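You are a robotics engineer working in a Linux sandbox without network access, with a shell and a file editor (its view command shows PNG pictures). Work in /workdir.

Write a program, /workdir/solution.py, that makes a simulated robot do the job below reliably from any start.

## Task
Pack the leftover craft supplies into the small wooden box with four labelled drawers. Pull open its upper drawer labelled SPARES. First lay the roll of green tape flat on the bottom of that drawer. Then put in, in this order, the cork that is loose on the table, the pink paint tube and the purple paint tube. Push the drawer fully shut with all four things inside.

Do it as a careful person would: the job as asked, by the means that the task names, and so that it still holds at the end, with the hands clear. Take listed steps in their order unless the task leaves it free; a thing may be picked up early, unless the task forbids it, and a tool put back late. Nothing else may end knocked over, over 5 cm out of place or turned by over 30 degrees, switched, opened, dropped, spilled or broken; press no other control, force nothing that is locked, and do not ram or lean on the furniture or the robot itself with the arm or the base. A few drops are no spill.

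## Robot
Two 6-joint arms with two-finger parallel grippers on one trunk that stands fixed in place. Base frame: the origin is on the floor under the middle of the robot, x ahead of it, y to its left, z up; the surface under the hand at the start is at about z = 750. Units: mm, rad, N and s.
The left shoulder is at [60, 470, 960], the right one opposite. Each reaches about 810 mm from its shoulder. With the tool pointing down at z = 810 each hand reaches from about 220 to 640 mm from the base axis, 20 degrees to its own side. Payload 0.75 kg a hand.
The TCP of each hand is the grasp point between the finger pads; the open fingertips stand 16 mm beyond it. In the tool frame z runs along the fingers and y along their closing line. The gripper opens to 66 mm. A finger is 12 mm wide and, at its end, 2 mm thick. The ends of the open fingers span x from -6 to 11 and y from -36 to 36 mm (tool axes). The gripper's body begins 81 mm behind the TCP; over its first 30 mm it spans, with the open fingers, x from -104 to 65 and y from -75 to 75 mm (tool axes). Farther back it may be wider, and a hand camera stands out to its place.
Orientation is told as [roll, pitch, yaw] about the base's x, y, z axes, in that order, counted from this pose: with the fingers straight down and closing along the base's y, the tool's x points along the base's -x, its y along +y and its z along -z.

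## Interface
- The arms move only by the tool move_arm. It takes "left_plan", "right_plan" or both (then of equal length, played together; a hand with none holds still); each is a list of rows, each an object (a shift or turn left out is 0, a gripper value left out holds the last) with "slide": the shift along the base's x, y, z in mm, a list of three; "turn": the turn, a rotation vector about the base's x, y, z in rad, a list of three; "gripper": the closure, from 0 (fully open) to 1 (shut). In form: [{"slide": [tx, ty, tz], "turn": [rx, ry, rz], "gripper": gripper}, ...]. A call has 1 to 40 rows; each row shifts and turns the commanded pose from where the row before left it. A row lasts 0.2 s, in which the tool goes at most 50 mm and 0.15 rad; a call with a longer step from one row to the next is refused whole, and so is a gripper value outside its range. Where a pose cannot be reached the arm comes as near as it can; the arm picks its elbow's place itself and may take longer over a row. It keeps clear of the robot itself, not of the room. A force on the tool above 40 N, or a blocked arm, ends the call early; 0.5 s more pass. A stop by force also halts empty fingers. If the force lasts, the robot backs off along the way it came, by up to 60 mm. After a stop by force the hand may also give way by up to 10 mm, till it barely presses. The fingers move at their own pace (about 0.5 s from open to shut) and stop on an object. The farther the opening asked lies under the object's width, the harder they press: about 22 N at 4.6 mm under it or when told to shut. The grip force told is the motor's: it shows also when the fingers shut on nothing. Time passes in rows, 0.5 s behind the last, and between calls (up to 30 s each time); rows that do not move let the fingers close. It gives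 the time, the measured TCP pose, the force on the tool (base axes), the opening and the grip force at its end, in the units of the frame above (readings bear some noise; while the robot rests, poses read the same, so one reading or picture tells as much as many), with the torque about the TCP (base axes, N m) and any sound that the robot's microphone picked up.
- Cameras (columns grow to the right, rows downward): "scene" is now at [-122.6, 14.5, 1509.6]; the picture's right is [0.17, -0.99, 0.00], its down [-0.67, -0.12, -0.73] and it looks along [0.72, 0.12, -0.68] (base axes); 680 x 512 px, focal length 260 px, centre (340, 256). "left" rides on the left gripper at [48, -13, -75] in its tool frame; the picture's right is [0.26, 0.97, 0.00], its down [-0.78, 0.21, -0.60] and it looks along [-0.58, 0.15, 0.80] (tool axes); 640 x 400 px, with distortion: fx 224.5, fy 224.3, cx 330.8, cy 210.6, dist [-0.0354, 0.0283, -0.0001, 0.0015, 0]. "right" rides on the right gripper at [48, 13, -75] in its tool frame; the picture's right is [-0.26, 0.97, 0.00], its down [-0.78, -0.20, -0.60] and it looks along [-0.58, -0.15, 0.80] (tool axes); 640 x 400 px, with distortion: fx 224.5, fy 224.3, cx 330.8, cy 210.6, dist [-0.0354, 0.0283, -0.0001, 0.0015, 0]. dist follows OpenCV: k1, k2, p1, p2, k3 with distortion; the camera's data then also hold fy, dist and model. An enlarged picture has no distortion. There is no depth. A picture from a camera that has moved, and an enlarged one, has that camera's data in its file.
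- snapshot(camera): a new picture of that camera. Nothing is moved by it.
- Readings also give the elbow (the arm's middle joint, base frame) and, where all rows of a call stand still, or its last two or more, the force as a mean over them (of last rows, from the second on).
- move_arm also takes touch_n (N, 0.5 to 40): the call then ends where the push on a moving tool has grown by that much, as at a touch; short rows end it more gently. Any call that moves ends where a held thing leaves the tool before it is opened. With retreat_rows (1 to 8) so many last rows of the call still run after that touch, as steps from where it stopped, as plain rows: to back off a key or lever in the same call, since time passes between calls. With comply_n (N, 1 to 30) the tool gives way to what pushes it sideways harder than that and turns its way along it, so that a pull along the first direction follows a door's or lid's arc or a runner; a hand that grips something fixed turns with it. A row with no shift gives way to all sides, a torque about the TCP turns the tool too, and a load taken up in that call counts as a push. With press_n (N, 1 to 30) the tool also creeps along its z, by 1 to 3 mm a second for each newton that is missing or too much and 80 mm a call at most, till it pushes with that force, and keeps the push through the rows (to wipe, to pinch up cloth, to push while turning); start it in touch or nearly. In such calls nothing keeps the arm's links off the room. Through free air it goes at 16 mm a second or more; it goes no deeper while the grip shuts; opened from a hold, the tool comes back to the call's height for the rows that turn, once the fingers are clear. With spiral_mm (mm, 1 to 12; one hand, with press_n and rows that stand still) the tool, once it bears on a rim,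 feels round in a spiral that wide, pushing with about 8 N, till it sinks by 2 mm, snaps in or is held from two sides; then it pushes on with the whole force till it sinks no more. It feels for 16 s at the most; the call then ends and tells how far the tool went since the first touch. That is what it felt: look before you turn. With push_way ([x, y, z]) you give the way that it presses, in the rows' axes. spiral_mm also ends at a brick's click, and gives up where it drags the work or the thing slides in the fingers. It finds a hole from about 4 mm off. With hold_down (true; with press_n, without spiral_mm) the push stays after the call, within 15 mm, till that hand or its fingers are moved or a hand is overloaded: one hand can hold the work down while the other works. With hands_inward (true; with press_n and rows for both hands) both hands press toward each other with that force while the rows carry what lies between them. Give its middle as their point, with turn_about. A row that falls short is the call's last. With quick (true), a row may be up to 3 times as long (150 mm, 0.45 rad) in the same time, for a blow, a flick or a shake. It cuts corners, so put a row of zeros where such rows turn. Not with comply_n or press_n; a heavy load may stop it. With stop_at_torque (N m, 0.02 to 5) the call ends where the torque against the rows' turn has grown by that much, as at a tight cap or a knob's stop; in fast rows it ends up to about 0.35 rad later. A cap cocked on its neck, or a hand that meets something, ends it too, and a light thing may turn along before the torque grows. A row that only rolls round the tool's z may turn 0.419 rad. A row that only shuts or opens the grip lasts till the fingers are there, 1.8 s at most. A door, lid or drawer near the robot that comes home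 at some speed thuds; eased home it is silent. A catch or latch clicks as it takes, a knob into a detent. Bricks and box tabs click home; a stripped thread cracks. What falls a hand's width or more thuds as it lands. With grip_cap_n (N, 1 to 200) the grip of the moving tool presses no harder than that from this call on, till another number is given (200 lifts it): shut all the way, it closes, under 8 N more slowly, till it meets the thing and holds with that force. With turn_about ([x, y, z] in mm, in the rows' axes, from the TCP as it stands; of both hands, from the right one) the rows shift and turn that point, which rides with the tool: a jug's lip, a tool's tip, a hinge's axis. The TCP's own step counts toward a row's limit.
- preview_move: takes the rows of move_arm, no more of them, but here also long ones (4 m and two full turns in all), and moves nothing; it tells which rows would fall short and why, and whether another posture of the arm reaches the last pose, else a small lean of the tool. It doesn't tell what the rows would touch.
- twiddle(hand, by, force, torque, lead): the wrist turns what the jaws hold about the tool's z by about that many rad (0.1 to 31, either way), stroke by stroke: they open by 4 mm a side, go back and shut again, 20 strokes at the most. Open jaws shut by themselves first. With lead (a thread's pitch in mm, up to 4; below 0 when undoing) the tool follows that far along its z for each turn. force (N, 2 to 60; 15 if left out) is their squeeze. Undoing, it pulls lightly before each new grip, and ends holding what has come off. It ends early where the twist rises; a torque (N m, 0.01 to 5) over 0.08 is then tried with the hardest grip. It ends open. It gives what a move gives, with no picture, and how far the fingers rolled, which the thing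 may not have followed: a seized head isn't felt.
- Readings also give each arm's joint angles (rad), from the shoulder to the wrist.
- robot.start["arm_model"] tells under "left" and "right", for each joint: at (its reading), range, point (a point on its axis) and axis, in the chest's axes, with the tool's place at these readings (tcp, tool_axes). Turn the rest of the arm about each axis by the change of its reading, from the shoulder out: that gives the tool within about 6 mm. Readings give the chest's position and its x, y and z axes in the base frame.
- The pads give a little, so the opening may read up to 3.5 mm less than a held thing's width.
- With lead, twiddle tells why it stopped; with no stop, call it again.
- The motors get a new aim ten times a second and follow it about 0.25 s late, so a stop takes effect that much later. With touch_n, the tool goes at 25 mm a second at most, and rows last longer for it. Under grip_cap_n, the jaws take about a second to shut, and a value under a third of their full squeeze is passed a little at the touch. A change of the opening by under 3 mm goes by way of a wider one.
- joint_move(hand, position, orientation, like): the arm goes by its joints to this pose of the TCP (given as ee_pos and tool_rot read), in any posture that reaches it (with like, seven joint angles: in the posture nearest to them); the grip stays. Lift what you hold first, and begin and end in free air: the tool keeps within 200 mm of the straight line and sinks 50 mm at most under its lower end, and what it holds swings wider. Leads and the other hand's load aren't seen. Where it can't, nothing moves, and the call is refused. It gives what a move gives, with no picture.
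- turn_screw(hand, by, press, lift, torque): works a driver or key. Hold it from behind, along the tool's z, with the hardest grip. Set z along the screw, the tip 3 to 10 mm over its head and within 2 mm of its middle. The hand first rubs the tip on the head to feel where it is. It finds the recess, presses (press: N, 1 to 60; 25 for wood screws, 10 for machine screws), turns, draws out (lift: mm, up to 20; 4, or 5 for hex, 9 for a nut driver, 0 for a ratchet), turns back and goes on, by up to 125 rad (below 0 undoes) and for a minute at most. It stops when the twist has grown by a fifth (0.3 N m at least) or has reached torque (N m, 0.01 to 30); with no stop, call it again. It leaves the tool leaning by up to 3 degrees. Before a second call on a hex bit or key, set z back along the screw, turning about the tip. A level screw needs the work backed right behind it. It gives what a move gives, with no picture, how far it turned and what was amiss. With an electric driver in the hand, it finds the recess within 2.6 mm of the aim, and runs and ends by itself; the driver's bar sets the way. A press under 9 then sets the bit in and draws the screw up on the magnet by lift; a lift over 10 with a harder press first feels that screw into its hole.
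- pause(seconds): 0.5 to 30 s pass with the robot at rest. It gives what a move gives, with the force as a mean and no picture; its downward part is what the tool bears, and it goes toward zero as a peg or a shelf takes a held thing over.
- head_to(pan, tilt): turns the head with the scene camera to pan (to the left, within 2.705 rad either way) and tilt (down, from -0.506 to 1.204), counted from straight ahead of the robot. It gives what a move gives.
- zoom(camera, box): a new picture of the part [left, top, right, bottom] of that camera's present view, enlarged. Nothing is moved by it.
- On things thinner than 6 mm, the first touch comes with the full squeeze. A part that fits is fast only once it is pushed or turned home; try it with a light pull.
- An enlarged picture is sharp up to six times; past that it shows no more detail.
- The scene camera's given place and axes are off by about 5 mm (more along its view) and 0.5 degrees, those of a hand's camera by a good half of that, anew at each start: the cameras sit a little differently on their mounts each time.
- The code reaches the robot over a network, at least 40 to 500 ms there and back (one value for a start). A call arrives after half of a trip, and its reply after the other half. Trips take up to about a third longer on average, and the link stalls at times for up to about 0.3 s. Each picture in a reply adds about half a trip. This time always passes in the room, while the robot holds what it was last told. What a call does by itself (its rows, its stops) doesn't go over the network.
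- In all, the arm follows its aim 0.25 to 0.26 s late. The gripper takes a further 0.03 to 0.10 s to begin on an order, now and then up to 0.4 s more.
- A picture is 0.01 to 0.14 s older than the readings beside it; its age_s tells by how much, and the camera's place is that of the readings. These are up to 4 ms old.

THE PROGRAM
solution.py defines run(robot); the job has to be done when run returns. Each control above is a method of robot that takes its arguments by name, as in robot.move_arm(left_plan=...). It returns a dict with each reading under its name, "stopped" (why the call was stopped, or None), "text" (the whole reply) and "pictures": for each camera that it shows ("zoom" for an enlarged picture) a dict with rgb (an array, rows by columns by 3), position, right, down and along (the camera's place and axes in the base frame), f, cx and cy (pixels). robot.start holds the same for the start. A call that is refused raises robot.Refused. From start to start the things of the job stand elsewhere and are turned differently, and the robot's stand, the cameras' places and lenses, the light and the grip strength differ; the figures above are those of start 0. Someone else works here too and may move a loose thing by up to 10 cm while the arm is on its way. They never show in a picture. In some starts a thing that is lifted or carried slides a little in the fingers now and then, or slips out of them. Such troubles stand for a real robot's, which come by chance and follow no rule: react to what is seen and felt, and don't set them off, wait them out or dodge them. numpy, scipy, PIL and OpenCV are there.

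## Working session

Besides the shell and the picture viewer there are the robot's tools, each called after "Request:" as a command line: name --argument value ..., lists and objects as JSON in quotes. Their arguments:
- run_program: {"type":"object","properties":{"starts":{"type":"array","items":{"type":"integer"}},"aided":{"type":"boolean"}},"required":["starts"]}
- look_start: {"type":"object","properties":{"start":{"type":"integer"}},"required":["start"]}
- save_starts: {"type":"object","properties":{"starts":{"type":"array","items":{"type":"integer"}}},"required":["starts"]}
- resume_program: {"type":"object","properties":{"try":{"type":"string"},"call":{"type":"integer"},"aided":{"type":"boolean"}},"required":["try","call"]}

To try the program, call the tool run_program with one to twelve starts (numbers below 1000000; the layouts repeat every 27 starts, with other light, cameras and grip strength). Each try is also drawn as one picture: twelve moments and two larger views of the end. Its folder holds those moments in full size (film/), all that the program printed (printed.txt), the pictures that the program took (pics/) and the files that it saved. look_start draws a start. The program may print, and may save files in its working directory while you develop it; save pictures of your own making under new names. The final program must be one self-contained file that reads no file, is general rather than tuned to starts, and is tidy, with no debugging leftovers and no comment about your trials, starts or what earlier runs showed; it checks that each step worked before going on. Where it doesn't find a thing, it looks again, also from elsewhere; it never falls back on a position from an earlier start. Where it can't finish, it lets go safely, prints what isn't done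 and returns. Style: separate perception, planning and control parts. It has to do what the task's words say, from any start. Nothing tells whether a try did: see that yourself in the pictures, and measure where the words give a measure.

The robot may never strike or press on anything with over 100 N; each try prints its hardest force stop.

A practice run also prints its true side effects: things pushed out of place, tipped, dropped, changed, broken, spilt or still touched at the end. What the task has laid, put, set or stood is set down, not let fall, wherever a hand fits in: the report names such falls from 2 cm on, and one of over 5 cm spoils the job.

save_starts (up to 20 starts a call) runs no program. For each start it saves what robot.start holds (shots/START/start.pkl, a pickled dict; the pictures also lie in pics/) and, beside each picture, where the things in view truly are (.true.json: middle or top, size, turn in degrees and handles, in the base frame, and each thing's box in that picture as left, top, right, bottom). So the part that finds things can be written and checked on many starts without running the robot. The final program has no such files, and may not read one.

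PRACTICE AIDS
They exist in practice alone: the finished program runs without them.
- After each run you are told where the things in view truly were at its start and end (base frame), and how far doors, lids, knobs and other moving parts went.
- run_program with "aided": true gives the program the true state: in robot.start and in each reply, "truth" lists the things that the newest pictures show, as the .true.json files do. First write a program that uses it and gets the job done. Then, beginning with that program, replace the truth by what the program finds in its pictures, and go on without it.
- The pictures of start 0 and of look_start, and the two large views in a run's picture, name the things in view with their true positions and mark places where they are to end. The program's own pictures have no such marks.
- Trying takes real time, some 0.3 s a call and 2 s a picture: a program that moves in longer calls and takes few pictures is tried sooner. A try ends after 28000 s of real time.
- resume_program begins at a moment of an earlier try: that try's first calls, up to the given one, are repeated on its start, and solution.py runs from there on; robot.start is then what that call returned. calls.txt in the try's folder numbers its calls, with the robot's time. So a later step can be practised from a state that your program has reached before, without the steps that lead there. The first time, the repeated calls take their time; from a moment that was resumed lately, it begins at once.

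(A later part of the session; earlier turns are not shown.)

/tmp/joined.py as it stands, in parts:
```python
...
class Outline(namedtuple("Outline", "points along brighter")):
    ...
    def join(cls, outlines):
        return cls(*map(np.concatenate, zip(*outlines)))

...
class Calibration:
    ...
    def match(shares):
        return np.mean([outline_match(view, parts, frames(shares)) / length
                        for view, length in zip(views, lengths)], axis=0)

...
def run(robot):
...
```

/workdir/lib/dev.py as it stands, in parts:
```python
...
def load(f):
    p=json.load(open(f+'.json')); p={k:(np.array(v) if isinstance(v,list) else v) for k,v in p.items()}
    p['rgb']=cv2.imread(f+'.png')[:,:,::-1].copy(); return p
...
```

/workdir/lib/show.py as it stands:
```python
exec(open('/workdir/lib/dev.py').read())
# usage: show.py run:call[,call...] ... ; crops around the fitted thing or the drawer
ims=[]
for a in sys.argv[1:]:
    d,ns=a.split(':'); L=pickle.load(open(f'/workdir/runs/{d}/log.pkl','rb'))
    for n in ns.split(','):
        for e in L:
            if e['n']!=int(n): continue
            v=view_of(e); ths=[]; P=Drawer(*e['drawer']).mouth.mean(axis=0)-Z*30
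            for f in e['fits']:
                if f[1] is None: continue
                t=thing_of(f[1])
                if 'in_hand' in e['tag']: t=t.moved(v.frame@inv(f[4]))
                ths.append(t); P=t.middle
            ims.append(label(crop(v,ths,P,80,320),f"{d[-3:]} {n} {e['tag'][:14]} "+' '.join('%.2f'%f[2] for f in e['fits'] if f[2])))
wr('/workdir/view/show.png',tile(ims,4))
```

Request:
run_program --starts '[225,242,248,252,255,235,236,237,238,239,240,241]'

```text
start 225: the program ran to its end; ended at 365 s after 208 calls; force stops 0; side effects: none; picture: runs/029_start225/film.png
truly, at the start (base frame, mm): spares drawer middle [594.0, -51.0, 867.0], slid to 0.0 (shut 0.0, open 95.0); insulating tape middle [262.0, 180.0, 759.0], turned 89.0 degrees; bottle cork middle [457.0, 219.0, 766.0], turned -84.0 degrees; pink paint tube middle [484.0, -199.0, 754.0], turned -90.0 degrees; purple paint tube middle [453.0, -290.0, 755.0], turned -90.0 degrees; pink paint tube cap middle [440.0, -199.0, 757.0], turned -90.0 degrees; tubes drawer middle [594.0, 51.0, 867.0], slid to 0.0 (shut 0.0, open 95.0); purple paint tube cap middle [409.0, -290.0, 758.0], turned -90.0 degrees; mini drawer chest middle [600.0, 0.0, 835.0], turned -90.0 degrees; kitchen scale tare button middle [522.0, 220.0, 769.0], slid to -0.0 (shut 0.0, open 2.0)
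truly, at the end (base frame, mm): spares drawer middle [595.0, -51.0, 867.0], slid to -0.0 (shut 0.0, open 95.0); insulating tape middle [597.0, -55.0, 854.0], turned 148.0 degrees; bottle cork middle [600.0, -61.0, 862.0], turned -162.0 degrees; pink paint tube middle [601.0, -28.0, 867.0], turned -79.0 degrees; purple paint tube middle [606.0, -41.0, 871.0], turned -67.0 degrees; yellow sand jar lid middle [545.0, -375.0, 755.0], turned -90.0 degrees; yellow sand jar middle [625.0, -435.0, 789.0], turned -98.0 degrees
truly, parts that move: spares drawer slides from 0 (shut) to 95 (open) mm: 0 at the start, 0 to 94.5 on the way, -0 at the end; tubes drawer slides from 0 (shut) to 95 (open) mm: 0 at the start, 0 to 0 on the way, 0 at the end; kitchen scale tare button slides from 0 (shut) to 2 (open) mm: -0 at the start, -0 to -0 on the way, -0 at the end; small-tools drawer slides from 0 (shut) to 320 (open) mm: 0 at the start, 0 to 0 on the way, 0 at the end; corks drawer slides from 0 (shut) to 95 (open) mm: 0 at the start, 0 to 0.1 on the way, 0.1 at the end; sticks drawer slides from 0 (shut) to 95 (open) mm: 0 at the start, 0 to 0 on the way, 0 at the end; dial turns from 0 (shut) to 355 (open) degrees: 0 at the start, 0 to 0 on the way, 0 at the end
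Done: all four things are in the drawer, and it is shut.
real 625 s, cpu 65 s

start 242: the program ran to its end; ended at 435 s after 216 calls; force stops 0; side effects: none; picture: runs/029_start242/film.png
truly, at the start (base frame, mm): spares drawer middle [594.0, -51.0, 867.0], slid to 0.0 (shut 0.0, open 95.0); insulating tape middle [382.0, 179.0, 759.0], turned -23.0 degrees; bottle cork middle [482.0, 129.0, 766.0], turned 38.0 degrees; pink paint tube middle [484.0, -199.0, 754.0], turned -90.0 degrees; purple paint tube middle [453.0, -290.0, 755.0], turned -90.0 degrees; tubes drawer middle [594.0, 51.0, 867.0], slid to 0.0 (shut 0.0, open 95.0); mini drawer chest middle [600.0, 0.0, 835.0], turned -90.0 degrees; pink paint tube cap middle [440.0, -199.0, 757.0], turned -90.0 degrees; kitchen scale tare button middle [522.0, 220.0, 769.0], slid to -0.0 (shut 0.0, open 2.0); purple paint tube cap middle [409.0, -290.0, 758.0], turned -90.0 degrees; corks drawer middle [594.0, 51.0, 785.0], slid to 0.0 (shut 0.0, open 95.0); sticks drawer middle [594.0, -51.0, 785.0], slid to 0.0 (shut 0.0, open 95.0)
truly, at the end (base frame, mm): spares drawer middle [594.0, -50.0, 867.0], slid to -0.0 (shut 0.0, open 95.0); insulating tape middle [589.0, -58.0, 854.0], turned -178.0 degrees; bottle cork middle [595.0, -63.0, 860.0], turned 34.0 degrees; pink paint tube middle [607.0, -40.0, 867.0], turned -88.0 degrees; purple paint tube middle [609.0, -20.0, 850.0], turned -91.0 degrees; yellow sand jar lid middle [545.0, -375.0, 755.0], turned -90.0 degrees; yellow sand jar middle [625.0, -435.0, 789.0], turned -98.0 degrees
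truly, parts that move: spares drawer slides from 0 (shut) to 95 (open) mm: 0 at the start, 0 to 93.8 on the way, -0 at the end; tubes drawer slides from 0 (shut) to 95 (open) mm: 0 at the start, 0 to 0.1 on the way, 0 at the end; kitchen scale tare button slides from 0 (shut) to 2 (open) mm: -0 at the start, -0 to -0 on the way, -0 at the end; corks drawer slides from 0 (shut) to 95 (open) mm: 0 at the start, 0 to 0 on the way, 0 at the end; sticks drawer slides from 0 (shut) to 95 (open) mm: 0 at the start, 0 to 0.1 on the way, 0.1 at the end; dial turns from 0 (shut) to 355 (open) degrees: 0 at the start, 0 to 0 on the way, 0 at the end
Looking again: the tape is no longer where it was
Done: all four things are in the drawer, and it is shut.
real 749 s, cpu 76 s

start 248: the program ran to its end; ended at 490 s after 250 calls; force stops 0; side effects: none; picture: runs/029_start248/film.png
truly, at the start (base frame, mm): spares drawer middle [594.0, -51.0, 867.0], slid to 0.0 (shut 0.0, open 95.0); insulating tape middle [379.0, 108.0, 759.0], turned -3.0 degrees; bottle cork middle [438.0, 162.0, 766.0], turned 61.0 degrees; pink paint tube middle [484.0, -199.0, 754.0], turned -90.0 degrees; purple paint tube middle [454.0, -290.0, 755.0], turned -90.0 degrees; pink paint tube cap middle [440.0, -199.0, 757.0], turned -90.0 degrees; purple paint tube cap middle [409.0, -290.0, 758.0], turned -90.0 degrees; tubes drawer middle [594.0, 51.0, 867.0], slid to 0.0 (shut 0.0, open 95.0); mini drawer chest middle [600.0, 0.0, 835.0], turned -90.0 degrees; kitchen scale tare button middle [522.0, 221.0, 769.0], slid to -0.0 (shut 0.0, open 2.0); corks drawer middle [594.0, 51.0, 785.0], slid to 0.0 (shut 0.0, open 95.0); sticks drawer middle [594.0, -51.0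, 785.0], slid to 0.0 (shut 0.0, open 95.0)
truly, at the end (base frame, mm): spares drawer middle [596.0, -49.0, 867.0], slid to -0.0 (shut 0.0, open 95.0); insulating tape middle [581.0, -52.0, 854.0], turned -89.0 degrees; bottle cork middle [581.0, -59.0, 862.0], turned 85.0 degrees; pink paint tube middle [608.0, -41.0, 867.0], turned -107.0 degrees; purple paint tube middle [612.0, -59.0, 870.0], turned -127.0 degrees; yellow sand jar lid middle [545.0, -375.0, 755.0], turned -90.0 degrees; yellow sand jar middle [625.0, -435.0, 789.0], turned -98.0 degrees
truly, parts that move: spares drawer slides from 0 (shut) to 95 (open) mm: 0 at the start, 0 to 93.9 on the way, -0 at the end; tubes drawer slides from 0 (shut) to 95 (open) mm: 0 at the start, 0 to 0 on the way, 0 at the end; kitchen scale tare button slides from 0 (shut) to 2 (open) mm: -0 at the start, -0 to -0 on the way, -0 at the end; corks drawer slides from 0 (shut) to 95 (open) mm: 0 at the start, 0 to 0 on the way, 0 at the end; sticks drawer slides from 0 (shut) to 95 (open) mm: 0 at the start, 0 to 0 on the way, 0 at the end; dial turns from 0 (shut) to 355 (open) degrees: 0 at the start, 0 to 0 on the way, 0 at the end
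Looking again: the tape is no longer where it was
Looking again: the hand is held back
Done: all four things are in the drawer, and it is shut.
real 830 s, cpu 90 s

start 252: the program ran to its end; ended at 466 s after 258 calls; force stops 0; side effects: none; picture: runs/029_start252/film.png
truly, at the start (base frame, mm): spares drawer middle [594.0, -51.0, 867.0], slid to 0.0 (shut 0.0, open 95.0); insulating tape middle [262.0, 180.0, 759.0], turned 89.0 degrees; bottle cork middle [457.0, 219.0, 766.0], turned -84.0 degrees; pink paint tube middle [484.0, -199.0, 754.0], turned -90.0 degrees; purple paint tube middle [453.0, -290.0, 755.0], turned -90.0 degrees; pink paint tube cap middle [440.0, -199.0, 757.0], turned -90.0 degrees; purple paint tube cap middle [409.0, -290.0, 758.0], turned -90.0 degrees; tubes drawer middle [594.0, 51.0, 867.0], slid to 0.0 (shut 0.0, open 95.0); mini drawer chest middle [600.0, 0.0, 835.0], turned -90.0 degrees; kitchen scale tare button middle [522.0, 220.0, 769.0], slid to -0.0 (shut 0.0, open 2.0); sticks drawer middle [594.0, -51.0, 785.0], slid to 0.0 (shut 0.0, open 95.0)
truly, at the end (base frame, mm): spares drawer middle [595.0, -51.0, 867.0], slid to 0.0 (shut 0.0, open 95.0); insulating tape middle [574.0, -50.0, 854.0], turned -5.0 degrees; mini spares top [596.0, -51.0, 844.0], turned -90.0 degrees; bottle cork middle [575.0, -52.0, 862.0], turned -116.0 degrees; yellow sand jar lid middle [545.0, -375.0, 755.0], turned -90.0 degrees; yellow sand jar middle [625.0, -435.0, 789.0], turned -98.0 degrees
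truly, parts that move: spares drawer slides from 0 (shut) to 95 (open) mm: 0 at the start, 0 to 93 on the way, 0 at the end; tubes drawer slides from 0 (shut) to 95 (open) mm: 0 at the start, 0 to 0.1 on the way, 0.1 at the end; kitchen scale tare button slides from 0 (shut) to 2 (open) mm: -0 at the start, -0 to -0 on the way, -0 at the end; sticks drawer slides from 0 (shut) to 95 (open) mm: 0 at the start, 0 to 0 on the way, 0 at the end; corks drawer slides from 0 (shut) to 95 (open) mm: 0 at the start, 0 to 0.1 on the way, 0.1 at the end; dial turns from 0 (shut) to 355 (open) degrees: 0 at the start, 0 to 0 on the way, 0 at the end
Done: all four things are in the drawer, and it is shut.
real 821 s, cpu 100 s

start 255: the program ran to its end; ended at 368 s after 212 calls; force stops 0; side effects: none; picture: runs/029_start255/film.png
truly, at the start (base frame, mm): spares drawer middle [594.0, -51.0, 867.0], slid to 0.0 (shut 0.0, open 95.0); insulating tape middle [346.0, 140.0, 759.0], turned 162.0 degrees; bottle cork middle [361.0, 238.0, 766.0], turned -3.0 degrees; pink paint tube middle [484.0, -199.0, 754.0], turned -90.0 degrees; purple paint tube middle [454.0, -290.0, 755.0], turned -90.0 degrees; pink paint tube cap middle [440.0, -199.0, 757.0], turned -90.0 degrees; tubes drawer middle [594.0, 51.0, 867.0], slid to 0.0 (shut 0.0, open 95.0); purple paint tube cap middle [409.0, -290.0, 758.0], turned -90.0 degrees; kitchen scale tare button middle [522.0, 221.0, 769.0], slid to -0.0 (shut 0.0, open 2.0); mini drawer chest middle [600.0, 0.0, 835.0], turned -90.0 degrees; corks drawer middle [594.0, 51.0, 785.0], slid to 0.0 (shut 0.0, open 95.0)
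truly, at the end (base frame, mm): spares drawer middle [596.0, -49.0, 867.0], slid to -0.0 (shut 0.0, open 95.0); insulating tape middle [593.0, -54.0, 854.0], turned 45.0 degrees; mini spares top [597.0, -49.0, 844.0], turned -90.0 degrees; bottle cork middle [597.0, -59.0, 860.0], turned -156.0 degrees; pink paint tube middle [605.0, -35.0, 867.0], turned -90.0 degrees; purple paint tube middle [610.0, -16.0, 851.0], turned -91.0 degrees; yellow sand jar lid middle [545.0, -375.0, 755.0], turned -90.0 degrees; yellow sand jar middle [625.0, -435.0, 789.0], turned -98.0 degrees
truly, parts that move: spares drawer slides from 0 (shut) to 95 (open) mm: 0 at the start, 0 to 94.1 on the way, -0 at the end; tubes drawer slides from 0 (shut) to 95 (open) mm: 0 at the start, 0 to 0.1 on the way, 0.1 at the end; kitchen scale tare button slides from 0 (shut) to 2 (open) mm: -0 at the start, -0 to -0 on the way, -0 at the end; corks drawer slides from 0 (shut) to 95 (open) mm: 0 at the start, 0 to 0 on the way, 0 at the end; sticks drawer slides from 0 (shut) to 95 (open) mm: 0 at the start, 0 to 0 on the way, 0 at the end; dial turns from 0 (shut) to 355 (open) degrees: 0 at the start, 0 to 0 on the way, 0 at the end
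Done: all four things are in the drawer, and it is shut.
real 630 s, cpu 66 s

start 235: the program ran to its end; ended at 432 s after 233 calls; force stops 0; side effects: none; picture: runs/029_start235/film.png
truly, at the start (base frame, mm): spares drawer middle [594.0, 49.0, 867.0], slid to 0.0 (shut 0.0, open 95.0); insulating tape middle [281.0, 313.0, 759.0], turned -58.0 degrees; bottle cork middle [418.0, 349.0, 766.0], turned 27.0 degrees; pink paint tube middle [484.0, -99.0, 754.0], turned -90.0 degrees; purple paint tube middle [454.0, -190.0, 755.0], turned -90.0 degrees; tubes drawer middle [594.0, 151.0, 867.0], slid to 0.0 (shut 0.0, open 95.0); pink paint tube cap middle [440.0, -99.0, 757.0], turned -90.0 degrees; purple paint tube cap middle [409.0, -190.0, 758.0], turned -90.0 degrees; mini drawer chest middle [600.0, 100.0, 835.0], turned -90.0 degrees; kitchen scale tare button middle [522.0, 320.0, 769.0], slid to -0.0 (shut 0.0, open 2.0); corks drawer middle [594.0, 151.0, 785.0], slid to 0.0 (shut 0.0, open 95.0); sticks drawer middle [594.0, 49.0, 785.0], slid to 0.0 (shut 0.0, open 95.0)
truly, at the end (base frame, mm): spares drawer middle [595.0, 48.0, 867.0], slid to -0.0 (shut 0.0, open 95.0); insulating tape middle [582.0, 54.0, 854.0], turned 47.0 degrees; bottle cork middle [583.0, 49.0, 860.0], turned 87.0 degrees; pink paint tube middle [609.0, 75.0, 867.0], turned -84.0 degrees; purple paint tube middle [610.0, 17.0, 850.0], turned -88.0 degrees; kitchen scale tare button middle [522.0, 320.0, 769.0], slid to -0.0 (shut 0.0, open 2.0)
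truly, parts that move: spares drawer slides from 0 (shut) to 95 (open) mm: 0 at the start, 0 to 94.7 on the way, -0 at the end; tubes drawer slides from 0 (shut) to 95 (open) mm: 0 at the start, 0 to 0.1 on the way, 0 at the end; kitchen scale tare button slides from 0 (shut) to 2 (open) mm: -0 at the start, -0 to -0 on the way, -0 at the end; corks drawer slides from 0 (shut) to 95 (open) mm: 0 at the start, 0 to 0.1 on the way, 0 at the end; sticks drawer slides from 0 (shut) to 95 (open) mm: 0 at the start, 0 to 0 on the way, 0 at the end; dial turns from 0 (shut) to 355 (open) degrees: 0 at the start, 0 to 0 on the way, 0 at the end; small-tools drawer slides from 0 (shut) to 320 (open) mm: 0 at the start, 0 to 0 on the way, 0 at the end
Done: all four things are in the drawer, and it is shut.
real 781 s, cpu 83 s

start 236: the program ran to its end; ended at 378 s after 215 calls; force stops 0; side effects: none; picture: runs/029_start236/film.png
truly, at the start (base frame, mm): spares drawer middle [594.0, -1.0, 867.0], slid to 0.0 (shut 0.0, open 95.0); insulating tape middle [256.0, 243.0, 759.0], turned -171.0 degrees; bottle cork middle [438.0, 240.0, 766.0], turned -25.0 degrees; pink paint tube middle [484.0, -149.0, 754.0], turned -90.0 degrees; purple paint tube middle [453.0, -240.0, 755.0], turned -90.0 degrees; pink paint tube cap middle [440.0, -149.0, 757.0], turned -90.0 degrees; purple paint tube cap middle [409.0, -240.0, 758.0], turned -90.0 degrees; tubes drawer middle [594.0, 101.0, 867.0], slid to 0.0 (shut 0.0, open 95.0); mini drawer chest middle [600.0, 50.0, 835.0], turned -90.0 degrees; kitchen scale tare button middle [522.0, 270.0, 769.0], slid to -0.0 (shut 0.0, open 2.0); corks drawer middle [594.0, 101.0, 785.0], slid to 0.0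 (shut 0.0, open 95.0)
truly, at the end (base frame, mm): spares drawer middle [595.0, 1.0, 867.0], slid to -0.0 (shut 0.0, open 95.0); insulating tape middle [577.0, -4.0, 854.0], turned -158.0 degrees; bottle cork middle [576.0, -12.0, 861.0], turned -52.0 degrees; pink paint tube middle [611.0, -9.0, 867.0], turned 66.0 degrees; purple paint tube middle [596.0, 34.0, 853.0], turned -91.0 degrees; yellow sand jar lid middle [545.0, -325.0, 755.0], turned -90.0 degrees
truly, parts that move: spares drawer slides from 0 (shut) to 95 (open) mm: 0 at the start, 0 to 94.7 on the way, -0 at the end; tubes drawer slides from 0 (shut) to 95 (open) mm: 0 at the start, 0 to 0 on the way, 0 at the end; kitchen scale tare button slides from 0 (shut) to 2 (open) mm: -0 at the start, -0 to -0 on the way, -0 at the end; corks drawer slides from 0 (shut) to 95 (open) mm: 0 at the start, 0 to 0.1 on the way, 0 at the end; sticks drawer slides from 0 (shut) to 95 (open) mm: 0 at the start, 0 to 0.1 on the way, 0.1 at the end; dial turns from 0 (shut) to 355 (open) degrees: 0 at the start, 0 to 0 on the way, 0 at the end
Done: all four things are in the drawer, and it is shut.
real 650 s, cpu 56 s

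start 237: the program ran to its end; ended at 489 s after 257 calls; force stops 0; side effects: none; picture: runs/029_start237/film.png
truly, at the start (base frame, mm): spares drawer middle [594.0, 49.0, 867.0], slid to 0.0 (shut 0.0, open 95.0); insulating tape middle [319.0, 227.0, 759.0], turned -70.0 degrees; bottle cork middle [438.0, 374.0, 766.0], turned 125.0 degrees; pink paint tube middle [484.0, -99.0, 754.0], turned -90.0 degrees; purple paint tube middle [454.0, -190.0, 755.0], turned -90.0 degrees; tubes drawer middle [594.0, 151.0, 867.0], slid to 0.0 (shut 0.0, open 95.0); pink paint tube cap middle [440.0, -99.0, 757.0], turned -90.0 degrees; purple paint tube cap middle [409.0, -190.0, 758.0], turned -90.0 degrees; mini drawer chest middle [600.0, 100.0, 835.0], turned -90.0 degrees; kitchen scale tare button middle [522.0, 321.0, 769.0], slid to -0.0 (shut 0.0, open 2.0); corks drawer middle [594.0, 151.0, 785.0], slid to 0.0 (shut 0.0, open 95.0); sticks drawer middle [594.0, 49.0, 785.0], slid to 0.0 (shut 0.0, open 95.0)
truly, at the end (base frame, mm): spares drawer middle [595.0, 49.0, 867.0], slid to 0.0 (shut 0.0, open 95.0); insulating tape middle [571.0, 50.0, 854.0], turned 151.0 degrees; purple paint tube middle [604.0, 54.0, 869.0], turned -61.0 degrees; kitchen scale tare button middle [522.0, 321.0, 769.0], slid to -0.0 (shut 0.0, open 2.0)
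truly, parts that move: spares drawer slides from 0 (shut) to 95 (open) mm: 0 at the start, 0 to 94.4 on the way, 0 at the end; tubes drawer slides from 0 (shut) to 95 (open) mm: 0 at the start, 0 to 0 on the way, 0 at the end; kitchen scale tare button slides from 0 (shut) to 2 (open) mm: -0 at the start, -0 to -0 on the way, -0 at the end; corks drawer slides from 0 (shut) to 95 (open) mm: 0 at the start, 0 to 0 on the way, 0 at the end; sticks drawer slides from 0 (shut) to 95 (open) mm: 0 at the start, 0 to 0.1 on the way, 0.1 at the end; dial turns from 0 (shut) to 355 (open) degrees: 0 at the start, 0 to 0 on the way, 0 at the end
Done: all four things are in the drawer, and it is shut.
real 828 s, cpu 103 s

start 238: the program ran to its end; ended at 375 s after 209 calls; force stops 0; side effects: none; picture: runs/029_start238/film.png
truly, at the start (base frame, mm): spares drawer middle [594.0, -1.0, 867.0], slid to 0.0 (shut 0.0, open 95.0); insulating tape middle [376.0, 315.0, 759.0], turned 92.0 degrees; bottle cork middle [320.0, 121.0, 766.0], turned 86.0 degrees; pink paint tube middle [484.0, -149.0, 754.0], turned -90.0 degrees; purple paint tube middle [454.0, -240.0, 755.0], turned -90.0 degrees; pink paint tube cap middle [440.0, -149.0, 757.0], turned -90.0 degrees; purple paint tube cap middle [409.0, -240.0, 758.0], turned -90.0 degrees; tubes drawer middle [594.0, 101.0, 867.0], slid to 0.0 (shut 0.0, open 95.0); mini drawer chest middle [600.0, 50.0, 835.0], turned -90.0 degrees
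truly, at the end (base frame, mm): spares drawer middle [595.0, -2.0, 867.0], slid to -0.0 (shut 0.0, open 95.0); insulating tape middle [580.0, -4.0, 854.0], turned -56.0 degrees; bottle cork middle [580.0, -10.0, 862.0], turned 74.0 degrees; pink paint tube middle [603.0, 22.0, 867.0], turned -89.0 degrees; purple paint tube middle [609.0, 3.0, 869.0], turned -94.0 degrees; kitchen scale tare button middle [522.0, 271.0, 769.0], slid to -0.0 (shut 0.0, open 2.0)
truly, parts that move: spares drawer slides from 0 (shut) to 95 (open) mm: 0 at the start, 0 to 94.1 on the way, -0 at the end; tubes drawer slides from 0 (shut) to 95 (open) mm: 0 at the start, 0 to 0 on the way, 0 at the end; kitchen scale tare button slides from 0 (shut) to 2 (open) mm: -0 at the start, -0 to -0 on the way, -0 at the end; corks drawer slides from 0 (shut) to 95 (open) mm: 0 at the start, 0 to 0 on the way, 0 at the end; sticks drawer slides from 0 (shut) to 95 (open) mm: 0 at the start, 0 to 0 on the way, 0 at the end; dial turns from 0 (shut) to 355 (open) degrees: 0 at the start, 0 to 0 on the way, 0 at the end
Done: all four things are in the drawer, and it is shut.
real 658 s, cpu 65 s

start 239: the program ran to its end; ended at 608 s after 264 calls; force stops 0; side effects: none; picture: runs/029_start239/film.png
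truly, at the start (base frame, mm): spares drawer middle [644.0, 49.0, 867.0], slid to 0.0 (shut 0.0, open 95.0); insulating tape middle [317.0, 260.0, 759.0], turned 172.0 degrees; bottle cork middle [396.0, 234.0, 766.0], turned 126.0 degrees; pink paint tube middle [534.0, -99.0, 754.0], turned -90.0 degrees; purple paint tube middle [504.0, -190.0, 755.0], turned -90.0 degrees; purple paint tube cap middle [459.0, -190.0, 758.0], turned -90.0 degrees; pink paint tube cap middle [490.0, -99.0, 757.0], turned -90.0 degrees
truly, at the end (base frame, mm): spares drawer middle [645.0, 48.0, 867.0], slid to -0.0 (shut 0.0, open 95.0); insulating tape middle [636.0, 46.0, 854.0], turned -124.0 degrees; bottle cork middle [642.0, 42.0, 861.0], turned -146.0 degrees
truly, parts that move: spares drawer slides from 0 (shut) to 95 (open) mm: 0 at the start, 0 to 94.5 on the way, -0 at the end; tubes drawer slides from 0 (shut) to 95 (open) mm: 0 at the start, 0 to 0.1 on the way, 0.1 at the end; kitchen scale tare button slides from 0 (shut) to 2 (open) mm: -0 at the start, -0 to -0 on the way, -0 at the end; small-tools drawer slides from 0 (shut) to 320 (open) mm: 0 at the start, 0 to 0 on the way, 0 at the end; corks drawer slides from 0 (shut) to 95 (open) mm: 0 at the start, 0 to 0.2 on the way, 0.2 at the end; sticks drawer slides from 0 (shut) to 95 (open) mm: 0 at the start, 0 to 0 on the way, 0 at the end; dial turns from 0 (shut) to 355 (open) degrees: 0 at the start, 0 to 0 on the way, 0 at the end; paper drawer slides from 0 (shut) to 320 (open) mm: 0 at the start, 0 to 0 on the way, 0 at the end
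Looking again: the cork is no longer where it was
Done: all four things are in the drawer, and it is shut.
real 1047 s, cpu 121 s

start 240: the program ran to its end; ended at 389 s after 208 calls; force stops 0; side effects: none; picture: runs/029_start240/film.png
truly, at the start (base frame, mm): spares drawer middle [594.0, -1.0, 867.0], slid to 0.0 (shut 0.0, open 95.0); insulating tape middle [359.0, 290.0, 759.0], turned 39.0 degrees; bottle cork middle [466.0, 138.0, 766.0], turned -8.0 degrees; pink paint tube middle [484.0, -149.0, 754.0], turned -90.0 degrees; purple paint tube middle [454.0, -240.0, 755.0], turned -90.0 degrees; pink paint tube cap middle [440.0, -149.0, 757.0], turned -90.0 degrees; purple paint tube cap middle [409.0, -240.0, 758.0], turned -90.0 degrees; tubes drawer middle [594.0, 101.0, 867.0], slid to 0.0 (shut 0.0, open 95.0); mini drawer chest middle [600.0, 50.0, 835.0], turned -90.0 degrees; kitchen scale tare button middle [522.0, 271.0, 769.0], slid to -0.0 (shut 0.0, open 2.0); corks drawer middle [594.0, 101.0, 785.0], slid to 0.0 (shut 0.0, open 95.0)
truly, at the end (base frame, mm): spares drawer middle [595.0, -2.0, 867.0], slid to -0.0 (shut 0.0, open 95.0); insulating tape middle [579.0, -9.0, 854.0], turned -106.0 degrees; bottle cork middle [581.0, -13.0, 861.0], turned -41.0 degrees; pink paint tube middle [593.0, 16.0, 867.0], turned -71.0 degrees; yellow sand jar lid middle [545.0, -325.0, 755.0], turned -90.0 degrees
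truly, parts that move: spares drawer slides from 0 (shut) to 95 (open) mm: 0 at the start, 0 to 94.4 on the way, -0 at the end; tubes drawer slides from 0 (shut) to 95 (open) mm: 0 at the start, 0 to 0 on the way, 0 at the end; kitchen scale tare button slides from 0 (shut) to 2 (open) mm: -0 at the start, -0 to -0 on the way, -0 at the end; corks drawer slides from 0 (shut) to 95 (open) mm: 0 at the start, 0 to 0 on the way, 0 at the end; sticks drawer slides from 0 (shut) to 95 (open) mm: 0 at the start, 0 to 0 on the way, 0 at the end; dial turns from 0 (shut) to 355 (open) degrees: 0 at the start, 0 to 0 on the way, 0 at the end
Done: all four things are in the drawer, and it is shut.
real 657 s, cpu 54 s

start 241: the program ran to its end; ended at 403 s after 217 calls; force stops 0; side effects: none; picture: runs/029_start241/film.png
truly, at the start (base frame, mm): spares drawer middle [594.0, -1.0, 867.0], slid to 0.0 (shut 0.0, open 95.0); insulating tape middle [374.0, 357.0, 759.0], turned -171.0 degrees; bottle cork middle [383.0, 163.0, 766.0], turned -172.0 degrees; pink paint tube middle [484.0, -149.0, 754.0], turned -90.0 degrees; purple paint tube middle [454.0, -240.0, 755.0], turned -90.0 degrees; pink paint tube cap middle [440.0, -149.0, 757.0], turned -90.0 degrees; purple paint tube cap middle [409.0, -240.0, 758.0], turned -90.0 degrees; tubes drawer middle [594.0, 101.0, 867.0], slid to 0.0 (shut 0.0, open 95.0); mini drawer chest middle [600.0, 50.0, 835.0], turned -90.0 degrees; kitchen scale tare button middle [522.0, 271.0, 769.0], slid to -0.0 (shut 0.0, open 2.0); corks drawer middle [594.0, 101.0, 785.0], slid to 0.0 (shut 0.0, open 95.0)
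truly, at the end (base frame, mm): spares drawer middle [595.0, 0.0, 867.0], slid to 0.0 (shut 0.0, open 95.0); insulating tape middle [600.0, 0.0, 854.0], turned -101.0 degrees; bottle cork middle [603.0, 2.0, 861.0], turned 143.0 degrees; pink paint tube middle [590.0, 34.0, 852.0], turned -92.0 degrees; purple paint tube middle [585.0, 32.0, 867.0], turned -94.0 degrees; yellow sand jar lid middle [545.0, -325.0, 755.0], turned -90.0 degrees
truly, parts that move: spares drawer slides from 0 (shut) to 95 (open) mm: 0 at the start, 0 to 94.1 on the way, 0 at the end; tubes drawer slides from 0 (shut) to 95 (open) mm: 0 at the start, 0 to 0.1 on the way, 0.1 at the end; kitchen scale tare button slides from 0 (shut) to 2 (open) mm: -0 at the start, -0 to -0 on the way, -0 at the end; corks drawer slides from 0 (shut) to 95 (open) mm: 0 at the start, 0 to 0.2 on the way, 0.2 at the end; sticks drawer slides from 0 (shut) to 95 (open) mm: 0 at the start, 0 to 0 on the way, 0 at the end; dial turns from 0 (shut) to 355 (open) degrees: 0 at the start, 0 to 0 on the way, 0 at the end
Looking again: the cork is no longer where it was
Done: all four things are in the drawer, and it is shut.
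real 676 s, cpu 64 s
```

```bash
cd /workdir; cat > lib/lastin.py <<'E'
import pickle,sys,subprocess
args=[]
for d in sys.argv[1:]:
    L=pickle.load(open(f'/workdir/runs/{d}/log.pkl','rb'))
    ns=[e['n'] for e in L if 'look_in_drawer' in e['tag']][-2:]
    args.append(d+':'+','.join(map(str,ns)))
subprocess.run(['python3','/workdir/lib/show.py']+args)
E
python3 lib/lastin.py 029_start252 029_start237 029_start239 029_start240; for s in 248 239 252 237; do echo == $s; grep "PLAN\|PLACE\|INDRAWER\|SLID\|TEXT\|SETBACK\|ooking\|opening 0 ->" runs/029_start$s/trace.txt | grep -v slide_drawer | cut -c1-130; done
```

```text
== 248
51 PLAN tape ('left', '14.8', '', 'lean 21', 'steep 0.66')
59 PLAN tape ('left', '14.7', '', 'lean 20', 'steep 0.67')
69 take<pack opening 0 -> 13.7 tcp [-210.   184.3   23.1]
70 PLACE tape cost 14.0 fall 15.6 at [-38.3 -56.4 119.1] ypr [-81.   -4.9  27.8] way [-0.3  0.1  1. ]
93 PLAN tape ('right', '7.7', '', 'lean 9', 'steep 0.94')
103 take<pack opening 0 -> 14.3 tcp [-221.2   20.7   19.1]
104 PLACE tape cost 7.5 fall 11.3 at [-43.  -54.4 114.8] ypr [ 2.4  1.3 19.5] way [-0.2  0.   1. ]
123 INDRAWER tape ('0.64 0.68', array([-45.5, -54.4, 108.1]), 'top 122', 'tilt 8')
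127 PLAN cork ('left', '18.2', '', 'lean 27', 'steep 0.57')
138 take<pack opening 0 -> 19.8 tcp [-90.5 159.5  40.7]
139 PLACE cork cost 14.1 fall 18.8 at [-43.7 -56.4 128.8] ypr [93.4 11.1 -3. ] way [-0.1  0.2  1. ]
157 INDRAWER cork ('0.67 0.85', array([-40.2, -65.2, 115.7]), 'top 135', 'tilt 26')
161 PLAN pink tube ('right', '4.4', '', 'lean 19', 'steep 0.69')
171 take<pack opening 0 -> 12.0 tcp [ -79.5 -198.7   19.6]
172 PLACE pink tube cost 3.0 fall 5.8 at [-24.6 -45.8 123.8] ypr [-22.3  18.3  16.8] way [-0.6 -0.   1. ]
190 INDRAWER pink tube ('0.78 0.82', array([-21.4, -44.6, 117. ]), 'top 124', 'tilt 2')
194 PLAN purple tube ('right', '8.5', '', 'lean 5', 'steep 0.92')
204 take<pack opening 0 -> 14.6 tcp [-109.7 -287.4   17.7]
205 PLACE purple tube cost 7.3 fall 10.6 at [-22.7 -49.8 129.5] ypr [-37.   13.8  18.9] way [-0.7  0.1  1. ]
225 INDRAWER purple tube ('0.60 0.89', array([-13.9, -60.3, 119.5]), 'top 140', 'tilt 27')
== 239
52 PLAN tape ('left', '6.8', '', 'lean 18', 'steep 0.70')
62 take<pack opening 0 -> 13.7 tcp [-250.8  140.7   19.6]
63 PLACE tape cost 6.7 fall 12.4 at [-42.9 -55.  115.9] ypr [-82.   -2.5  21.8] way [-0.2  0.1  1. ]
82 INDRAWER tape ('0.70 0.68', array([-40.5, -54.5, 107.3]), 'top 119', 'tilt 4')
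86 PLAN cork ('left', '12.0', '', 'lean 18', 'steep 0.70')
94 PLAN cork ('left', '12.0', '', 'lean 17', 'steep 0.71')
104 take<pack opening 0 -> 19.5 tcp [-203.1   52.7   37.2]
105 PLACE cork cost 10.6 fall 17.7 at [-38.7 -56.5 127.7] ypr [94.2 16.4 -4.9] way [-0.1  0.3  1. ]
124 INDRAWER cork ('0.75 0.80', array([-37.8, -57.9, 111.8]), 'top 128', 'tilt 4')
128 PLAN pink tube ('right', '1.3', 'aside', 'lean 20', 'steep 0.67')
138 take<pack opening 0 -> 13.3 tcp [ -58.3 -199.3   21. ]
151 PLAN pink tube ('left', '15.2', '', 'lean 5', 'steep 0.92')
162 take<pack opening 0 -> 12.0 tcp [-276.   -60.8   17.5]
163 PLACE pink tube cost 14.3 fall 15.7 at [-23.3 -52.2 133.7] ypr [ 43.9  16.9 -28.7] way [-0.7 -0.   1. ]
182 INDRAWER pink tube ('0.76 0.91', array([ -3. , -52.8, 117.2]), 'top 136', 'tilt 33')
186 PLAN purple tube ('right', '1.3', 'aside', 'lean 16', 'steep 0.98')
196 take<pack opening 0 -> 16.8 tcp [ -94.6 -289.5   18.6]
209 PLAN purple tube ('left', '18.2', '', 'lean 18', 'steep 0.69')
219 take<pack opening 0 -> 14.8 tcp [-265.7  -63.8   21.3]
220 PLACE purple tube cost 14.6 fall 14.8 at [-21.2 -51.1 133.7] ypr [ 39.3  15.8 -28.1] way [-0.8 -0.1  1. ]
240 INDRAWER purple tube ('0.71 0.92', array([-11.3, -51.7, 130.1]), 'top 149', 'tilt 18')
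== 252
53 PLAN tape ('left', '0.0', 'aside', 'lean 1', 'steep 0.88')
63 take<pack opening 0 -> 14.0 tcp [-246.3  173.7   18.7]
76 PLAN tape ('right', '4.2', '', 'lean 17', 'steep 0.70')
86 take<pack opening 0 -> 14.3 tcp [-223.4  -23.4   20.7]
87 PLACE tape cost 3.8 fall 8.7 at [-51.3 -47.6 112.2] ypr [-96.8   0.1  13.9] way [ 0. -0.  1.]
106 INDRAWER tape ('0.61 0.62', array([-50.7, -48.6, 107.4]), 'top 121', 'tilt 8')
110 PLAN cork ('left', '0.0', 'aside', 'lean 0', 'steep 0.88')
122 take<pack opening 0 -> 18.5 tcp [-73.4 223.7  31. ]
135 PLAN cork ('right', '5.1', '', 'lean 10', 'steep 0.79')
147 take<pack opening 0 -> 19.7 tcp [-212.2    5.    39. ]
148 PLACE cork cost 3.4 fall 5.3 at [-52.3 -49.9 115.3] ypr [-5.7 -4.5  3.2] way [-0.3 -0.1  1. ]
167 INDRAWER cork ('0.62 0.83', array([-43.1, -52.4, 118.1]), 'top 137', 'tilt 29')
171 PLAN pink tube ('right', '11.0', '', 'lean 24', 'steep 1.00')
182 take<pack opening 0 -> 13.4 tcp [ -75.2 -196.4   18.3]
183 PLACE pink tube cost 10.0 fall 12.4 at [-27.2 -54.5 130.4] ypr [-24.5  20.9  14.8] way [-0.5  0.   1. ]
202 INDRAWER pink tube ('0.78 0.85', array([-15.1, -51.3, 115.9]), 'top 122', 'tilt 8')
206 PLAN purple tube ('right', '10.7', '', 'lean 36', 'steep 0.99')
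216 take<pack opening 0 -> 16.8 tcp [ -93.4 -285.6   16.6]
217 PLACE purple tube cost 9.5 fall 12.4 at [-25.9 -44.3 131.1] ypr [22.6 17.7 -1.8] way [-0.6 -0.2  1. ]
236 INDRAWER purple tube ('0.69 0.95', array([-20.6, -46.2, 130.8]), 'top 147', 'tilt 12')
== 237
53 PLAN tape ('left', '4.1', '', 'lean 15', 'steep 0.73')
63 take<pack opening 0 -> 14.1 tcp [-231.6  141.9   20.5]
64 PLACE tape cost 3.6 fall 8.5 at [-51.9 -54.7 112. ] ypr [-84.7  -1.7  13.5] way [0. 0. 1.]
83 INDRAWER tape ('0.60 0.60', array([-51.1, -54.2, 106.6]), 'top 119', 'tilt 5')
87 PLAN cork ('left', '4.6', '', 'lean 6', 'steep 0.93')
99 take<pack opening 0 -> 19.4 tcp [-92.7 274.6  36.2]
100 PLACE cork cost 3.6 fall 5.9 at [-48.8 -52.3 115.9] ypr [91.3  9.9  2.5] way [-0.   0.4  1. ]
118 INDRAWER cork ('0.65 0.79', array([-43.6, -60.7, 115.6]), 'top 135', 'tilt 27')
122 PLAN pink tube ('right', '0.7', 'aside', 'lean 20', 'steep 0.67')
132 take<pack opening 0 -> 13.6 tcp [ -61.8 -200.4   20.4]
145 PLAN pink tube ('left', '10.7', '', 'lean 17', 'steep 0.71')
155 take<pack opening 0 -> 13.0 tcp [-228.8  -48.6   20.3]
156 PLACE pink tube cost 9.9 fall 12.0 at [-26.8 -52.6 129.9] ypr [ 42.5  22.3 -16.1] way [-0.4  0.   1. ]
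174 INDRAWER pink tube ('0.77 0.87', array([ -6.7, -61.7, 114.4]), 'top 129', 'tilt 91')
178 PLAN purple tube ('right', '0.7', 'aside', 'lean 21', 'steep 0.66')
188 take<pack opening 0 -> 16.3 tcp [ -87.5 -291.1   20.5]
201 PLAN purple tube ('left', '10.8', '', 'lean 16', 'steep 0.72')
213 take<pack opening 0 -> 14.9 tcp [-233.4  -47.9   20. ]
214 PLACE purple tube cost 9.6 fall 12.0 at [-26.6 -47.9 130.8] ypr [ 30.1  18.2 -14.3] way [-0.6 -0.   1. ]
232 INDRAWER purple tube ('0.78 0.81', array([-22.9, -48. , 117.2]), 'top 125', 'tilt 4')
```

View /workdir/view/show.png

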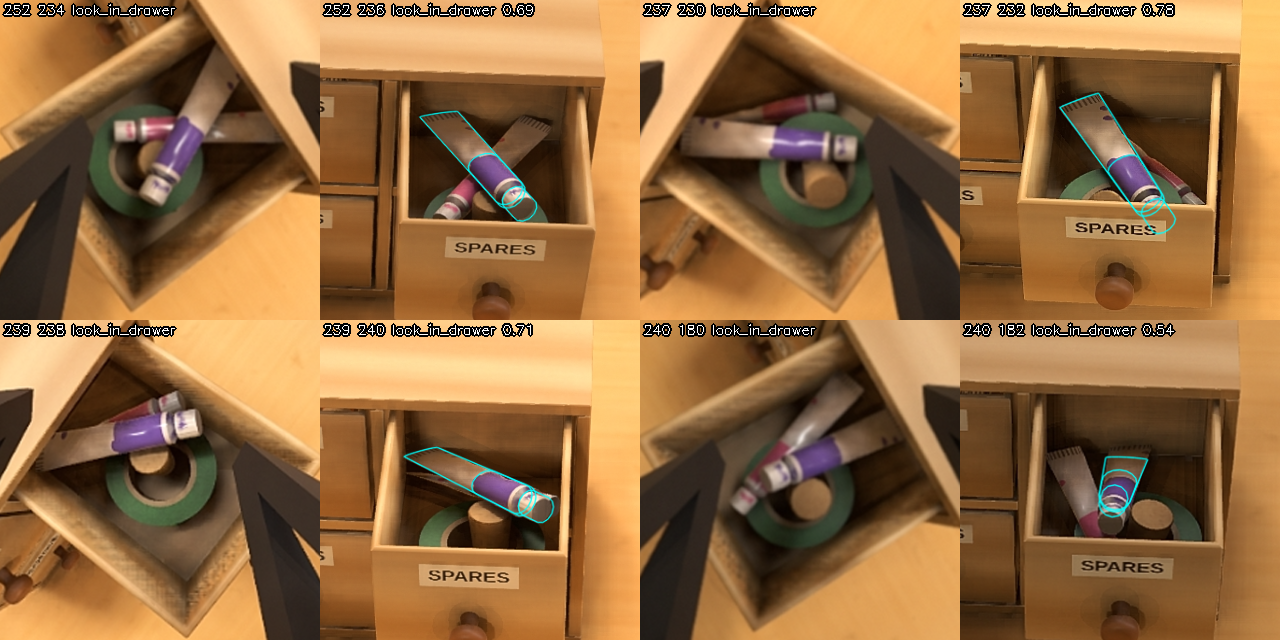

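```bash
cd /workdir; awk '$1>=69 && $1<=92' runs/029_start248/trace.txt | grep -v search | cut -c1-140; python3 - <<'E'
import glob,re,numpy as np
np.set_printoptions(precision=1,suppress=True,linewidth=200)
E=[];W=[]
for f in sorted(glob.glob('runs/02[89]_start*/trace.txt')):
    k=None
    for l in open(f):
        if ' PLACE ' in l: k=[]; name=l.split()[2]
        m=re.match(r'(\d+) stow<pack (\w) \d+ \[.*?\] err \[(.*?)\] ([\d.]+) .* el ([\d.]+)',l)
        if m and k is not None: k.append([float(x) for x in m.group(3).split()]+[float(m.group(4)),float(m.group(5))])
        if 'let_go<stow' in l and k is not None:
            k=np.array(k); E.append(k[-6:,:3]); W.append((np.abs(k[-6:,:3]).max(),f.split('/')[1],name,k[-6:,2],k[-6:,0],k[-6:,1])); k=None
E=np.array([e for e in E if len(e)==6]); print(len(E),'mean',E.mean(axis=0).T,'\nstd',E.std(axis=0).T)
for w in sorted(W,key=lambda w:-w[0])[:8]: print(w)
E
```

```text
69 take<pack opening 0 -> 13.7 tcp [-210.   184.3   23.1]
70 take<pack l 5 [-214.6  178.4   57.7] err [-0.3  0.8 -0.5] 0.5 F [0.4, 0.0, -10.9] w 13.2 el 1.91 
70 PLACE tape cost 14.0 fall 15.6 at [-38.3 -56.4 119.1] ypr [-81.   -4.9  27.8] way [-0.3  0.1  1. ]
71 travel<carry_to l 32 [-46.9 -43.3 227.4] err [-0.   1.  -2.1] 0.3 F [-17.6, 23.8, -5.7] w 13.2 el 0.83 
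72   fit look_in_hand<carry_to tape moved [-0.7  1.3 -1. ] [ 0.2  0.1 -2.7] 0.79 0.62
72   fit look_in_hand<carry_to tape moved [-0.6  1.4 -1.2] [2.3 0.2 1.4] 0.79 0.61
73   fit_camera track_chest<stow ('0.84', array([0.1, 0. , 0. ]))
73 chest moved [ 0.1  0.   0.  -0.   0.   0.1] total [ 0.2  0.2  0.  -0.   0.   0. ]
74 stow<pack l 1 [-46.9 -43.3 227.4] err [ 0.8  0.4 -0.2] 0.4 F [-17.4, 24.2, -5.7] w 13.2 el 0.81 
75 stow<pack l 3 [-42.8 -45.  212.4] err [-0.4 -0.3 -0.5] 0.1 F [1.6, -4.4, 6.5] w 13.2 el 0.83 
76 stow<pack l 3 [-39.  -46.6 198.4] err [-0.1  0.   0.4] 0.2 F [3.2, -4.1, 5.6] w 13.2 el 0.84 
77 stow<pack l 3 [-35.1 -48.1 184.4] err [ 1.  -0.2 -4.5] 0.2 F [4.6, -6.8, 3.3] w 13.2 el 0.83 
78 stow<pack l 2 [-31.3 -49.7 170.4] err [-0.7 -0.3  1.7] 0.2 F [-13.1, 16.8, -1.0] w 13.2 el 0.83 
79 stow<pack l 3 [-27.5 -51.2 156.4] err [ 1.3 -1.6  5.8] 0.9 F [-2.9, 3.3, 4.0] w 13.2 el 0.82 
81 retreat l 9 [-46.9 -43.3 227.4] err [-0.7 -0.   3.6] 0.4 F [19.1, -25.9, 3.0] w 13.2 el 0.83 
81 RETREAT the hand is held back
82 travel<carry_to l 24 [-199.7   23.    69.1] err [-0.2  0.9 -0.2] 0.4 F [-8.1, 14.4, 3.2] w 13.1 el 1.49 
83   fit look_in_hand<carry_to tape moved [-1.1  1.1 -0.5] [ 0.8 -1.2 -2.3] 0.75 0.62
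83   fit look_in_hand<carry_to tape moved [-1.1  1.1 -0.6] [ 0.6 -1.2 -2.3] 0.75 0.62
84 set_down l 3 [-199.7   23.    44.1] err [-0.3  1.  -0.8] 0.3 F [0.9, -3.1, 5.2] w 13.2 el 1.50 
85 set_down l 5 [-199.7   23.    24.1] err [-0.6  1.8 -0.9] 0.5 F [-1.2, 0.9, 5.9] w 13.2 el 1.50 
87 let_go<set_down opening 42.0 -> 41.9 tcp [-199.7   24.9   23.5]
88 set_down l 5 [-218.5   25.3   75.8] err [-1.2  1.  -0. ] 0.4 F [7.2, -16.1, -6.9] w 41.9 el 1.54 
89 travel<park l 16 [-219.7  515.3  330.8] err [ 1.2 -1.4 -2.1] 0.5 F [12.0, 1.1, 5.6] w 41.9 el 1.86 
90   fit_camera track_chest<inspect_chest ('0.88', array([-0.1, -0. ,  0. ]))
90 chest moved [-0.1 -0.   0.  -0.   0.  -0. ] total [ 0.1  0.2  0.  -0.   0.  -0. ]
91 drawer out 94.1
93 mean [[ 0.  -0.1 -0.   0.   0.1  0.1]
 [ 0.   0.2 -0.  -0.2 -0.  -0. ]
 [ 0.  -0.5  0.1  0.4  0.5  0.3]] 
std [[0.7 0.8 0.7 0.8 0.9 0.7]
 [0.8 0.8 0.7 0.7 0.9 0.8]
 [1.3 1.7 1.4 1.4 1.7 1.2]]
(np.float64(6.3), '029_start241', 'cork', array([-1. , -3.1,  0.4,  2.8,  6.3,  1.3]), array([-0.5, -0.1, -0. , -0. ,  1.8, -0.3]), array([-0.1, -0.1, -1. , -1.8, -1.8,  0.1]))
(np.float64(5.7), '028_start233', 'purple', array([-0.7,  0. ,  0.2, -0.3,  5.7,  4.4]), array([ 0.6, -0.8, -0.1,  0.3, -0.2,  0.2]), array([ 0.2,  0.9, -0.3, -0.4,  2.6,  3.6]))
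(np.float64(5.5), '029_start225', 'cork', array([-0. , -5.5,  2.4,  2.4, -1.4, -0.8]), array([-1.4, -1.9, -0.1,  1.3,  1.1, -1.4]), array([-0.4,  0.4, -0. ,  0.5,  0.2, -0.7]))
(np.float64(5.4), '029_start242', 'cork', array([ 1.4, -5.4,  2.6,  2.4, -0.7,  2.4]), array([-0.2, -1.2,  0.3,  0.6,  0.3,  0.5]), array([ 0.5,  1.8, -0.3, -0.4, -0.2, -0.7]))
(np.float64(4.6), '028_start227', 'purple', array([ 4.6, -1.2, -0.3, -0.3,  0.5, -0. ]), array([ 1.6, -0.1, -0.4, -0.8,  1.1, -0.3]), array([ 1.7,  0.3, -0.1, -0.5,  1.1, -0.2]))
(np.float64(4.5), '028_start231', 'cork', array([-1.7, -4.5, -0.8,  1.8,  2.6,  2.1]), array([-0.7, -0.7,  0.4, -0.1,  0.5,  1.6]), array([-0. ,  1.3,  0.2,  0.3, -0.7, -0.6]))
(np.float64(4.5), '029_start236', 'purple', array([-2. , -4.5,  2.2, -0.7,  3.4, -1. ]), array([-0.5, -0.8,  0.9, -0.3,  0.4, -0.2]), array([-1.5, -1.9,  1.4,  0.7,  2.5, -0.3]))
(np.float64(4.4), '028_start226', 'cork', array([-0. ,  0.2, -1. ,  0.9,  4.4, -0.8]), array([-0.7, -1.5, -1.7,  0.1,  0.7, -0. ]), array([ 0.1, -0.4, -0.3, -1.6, -1.9,  0.2]))
```

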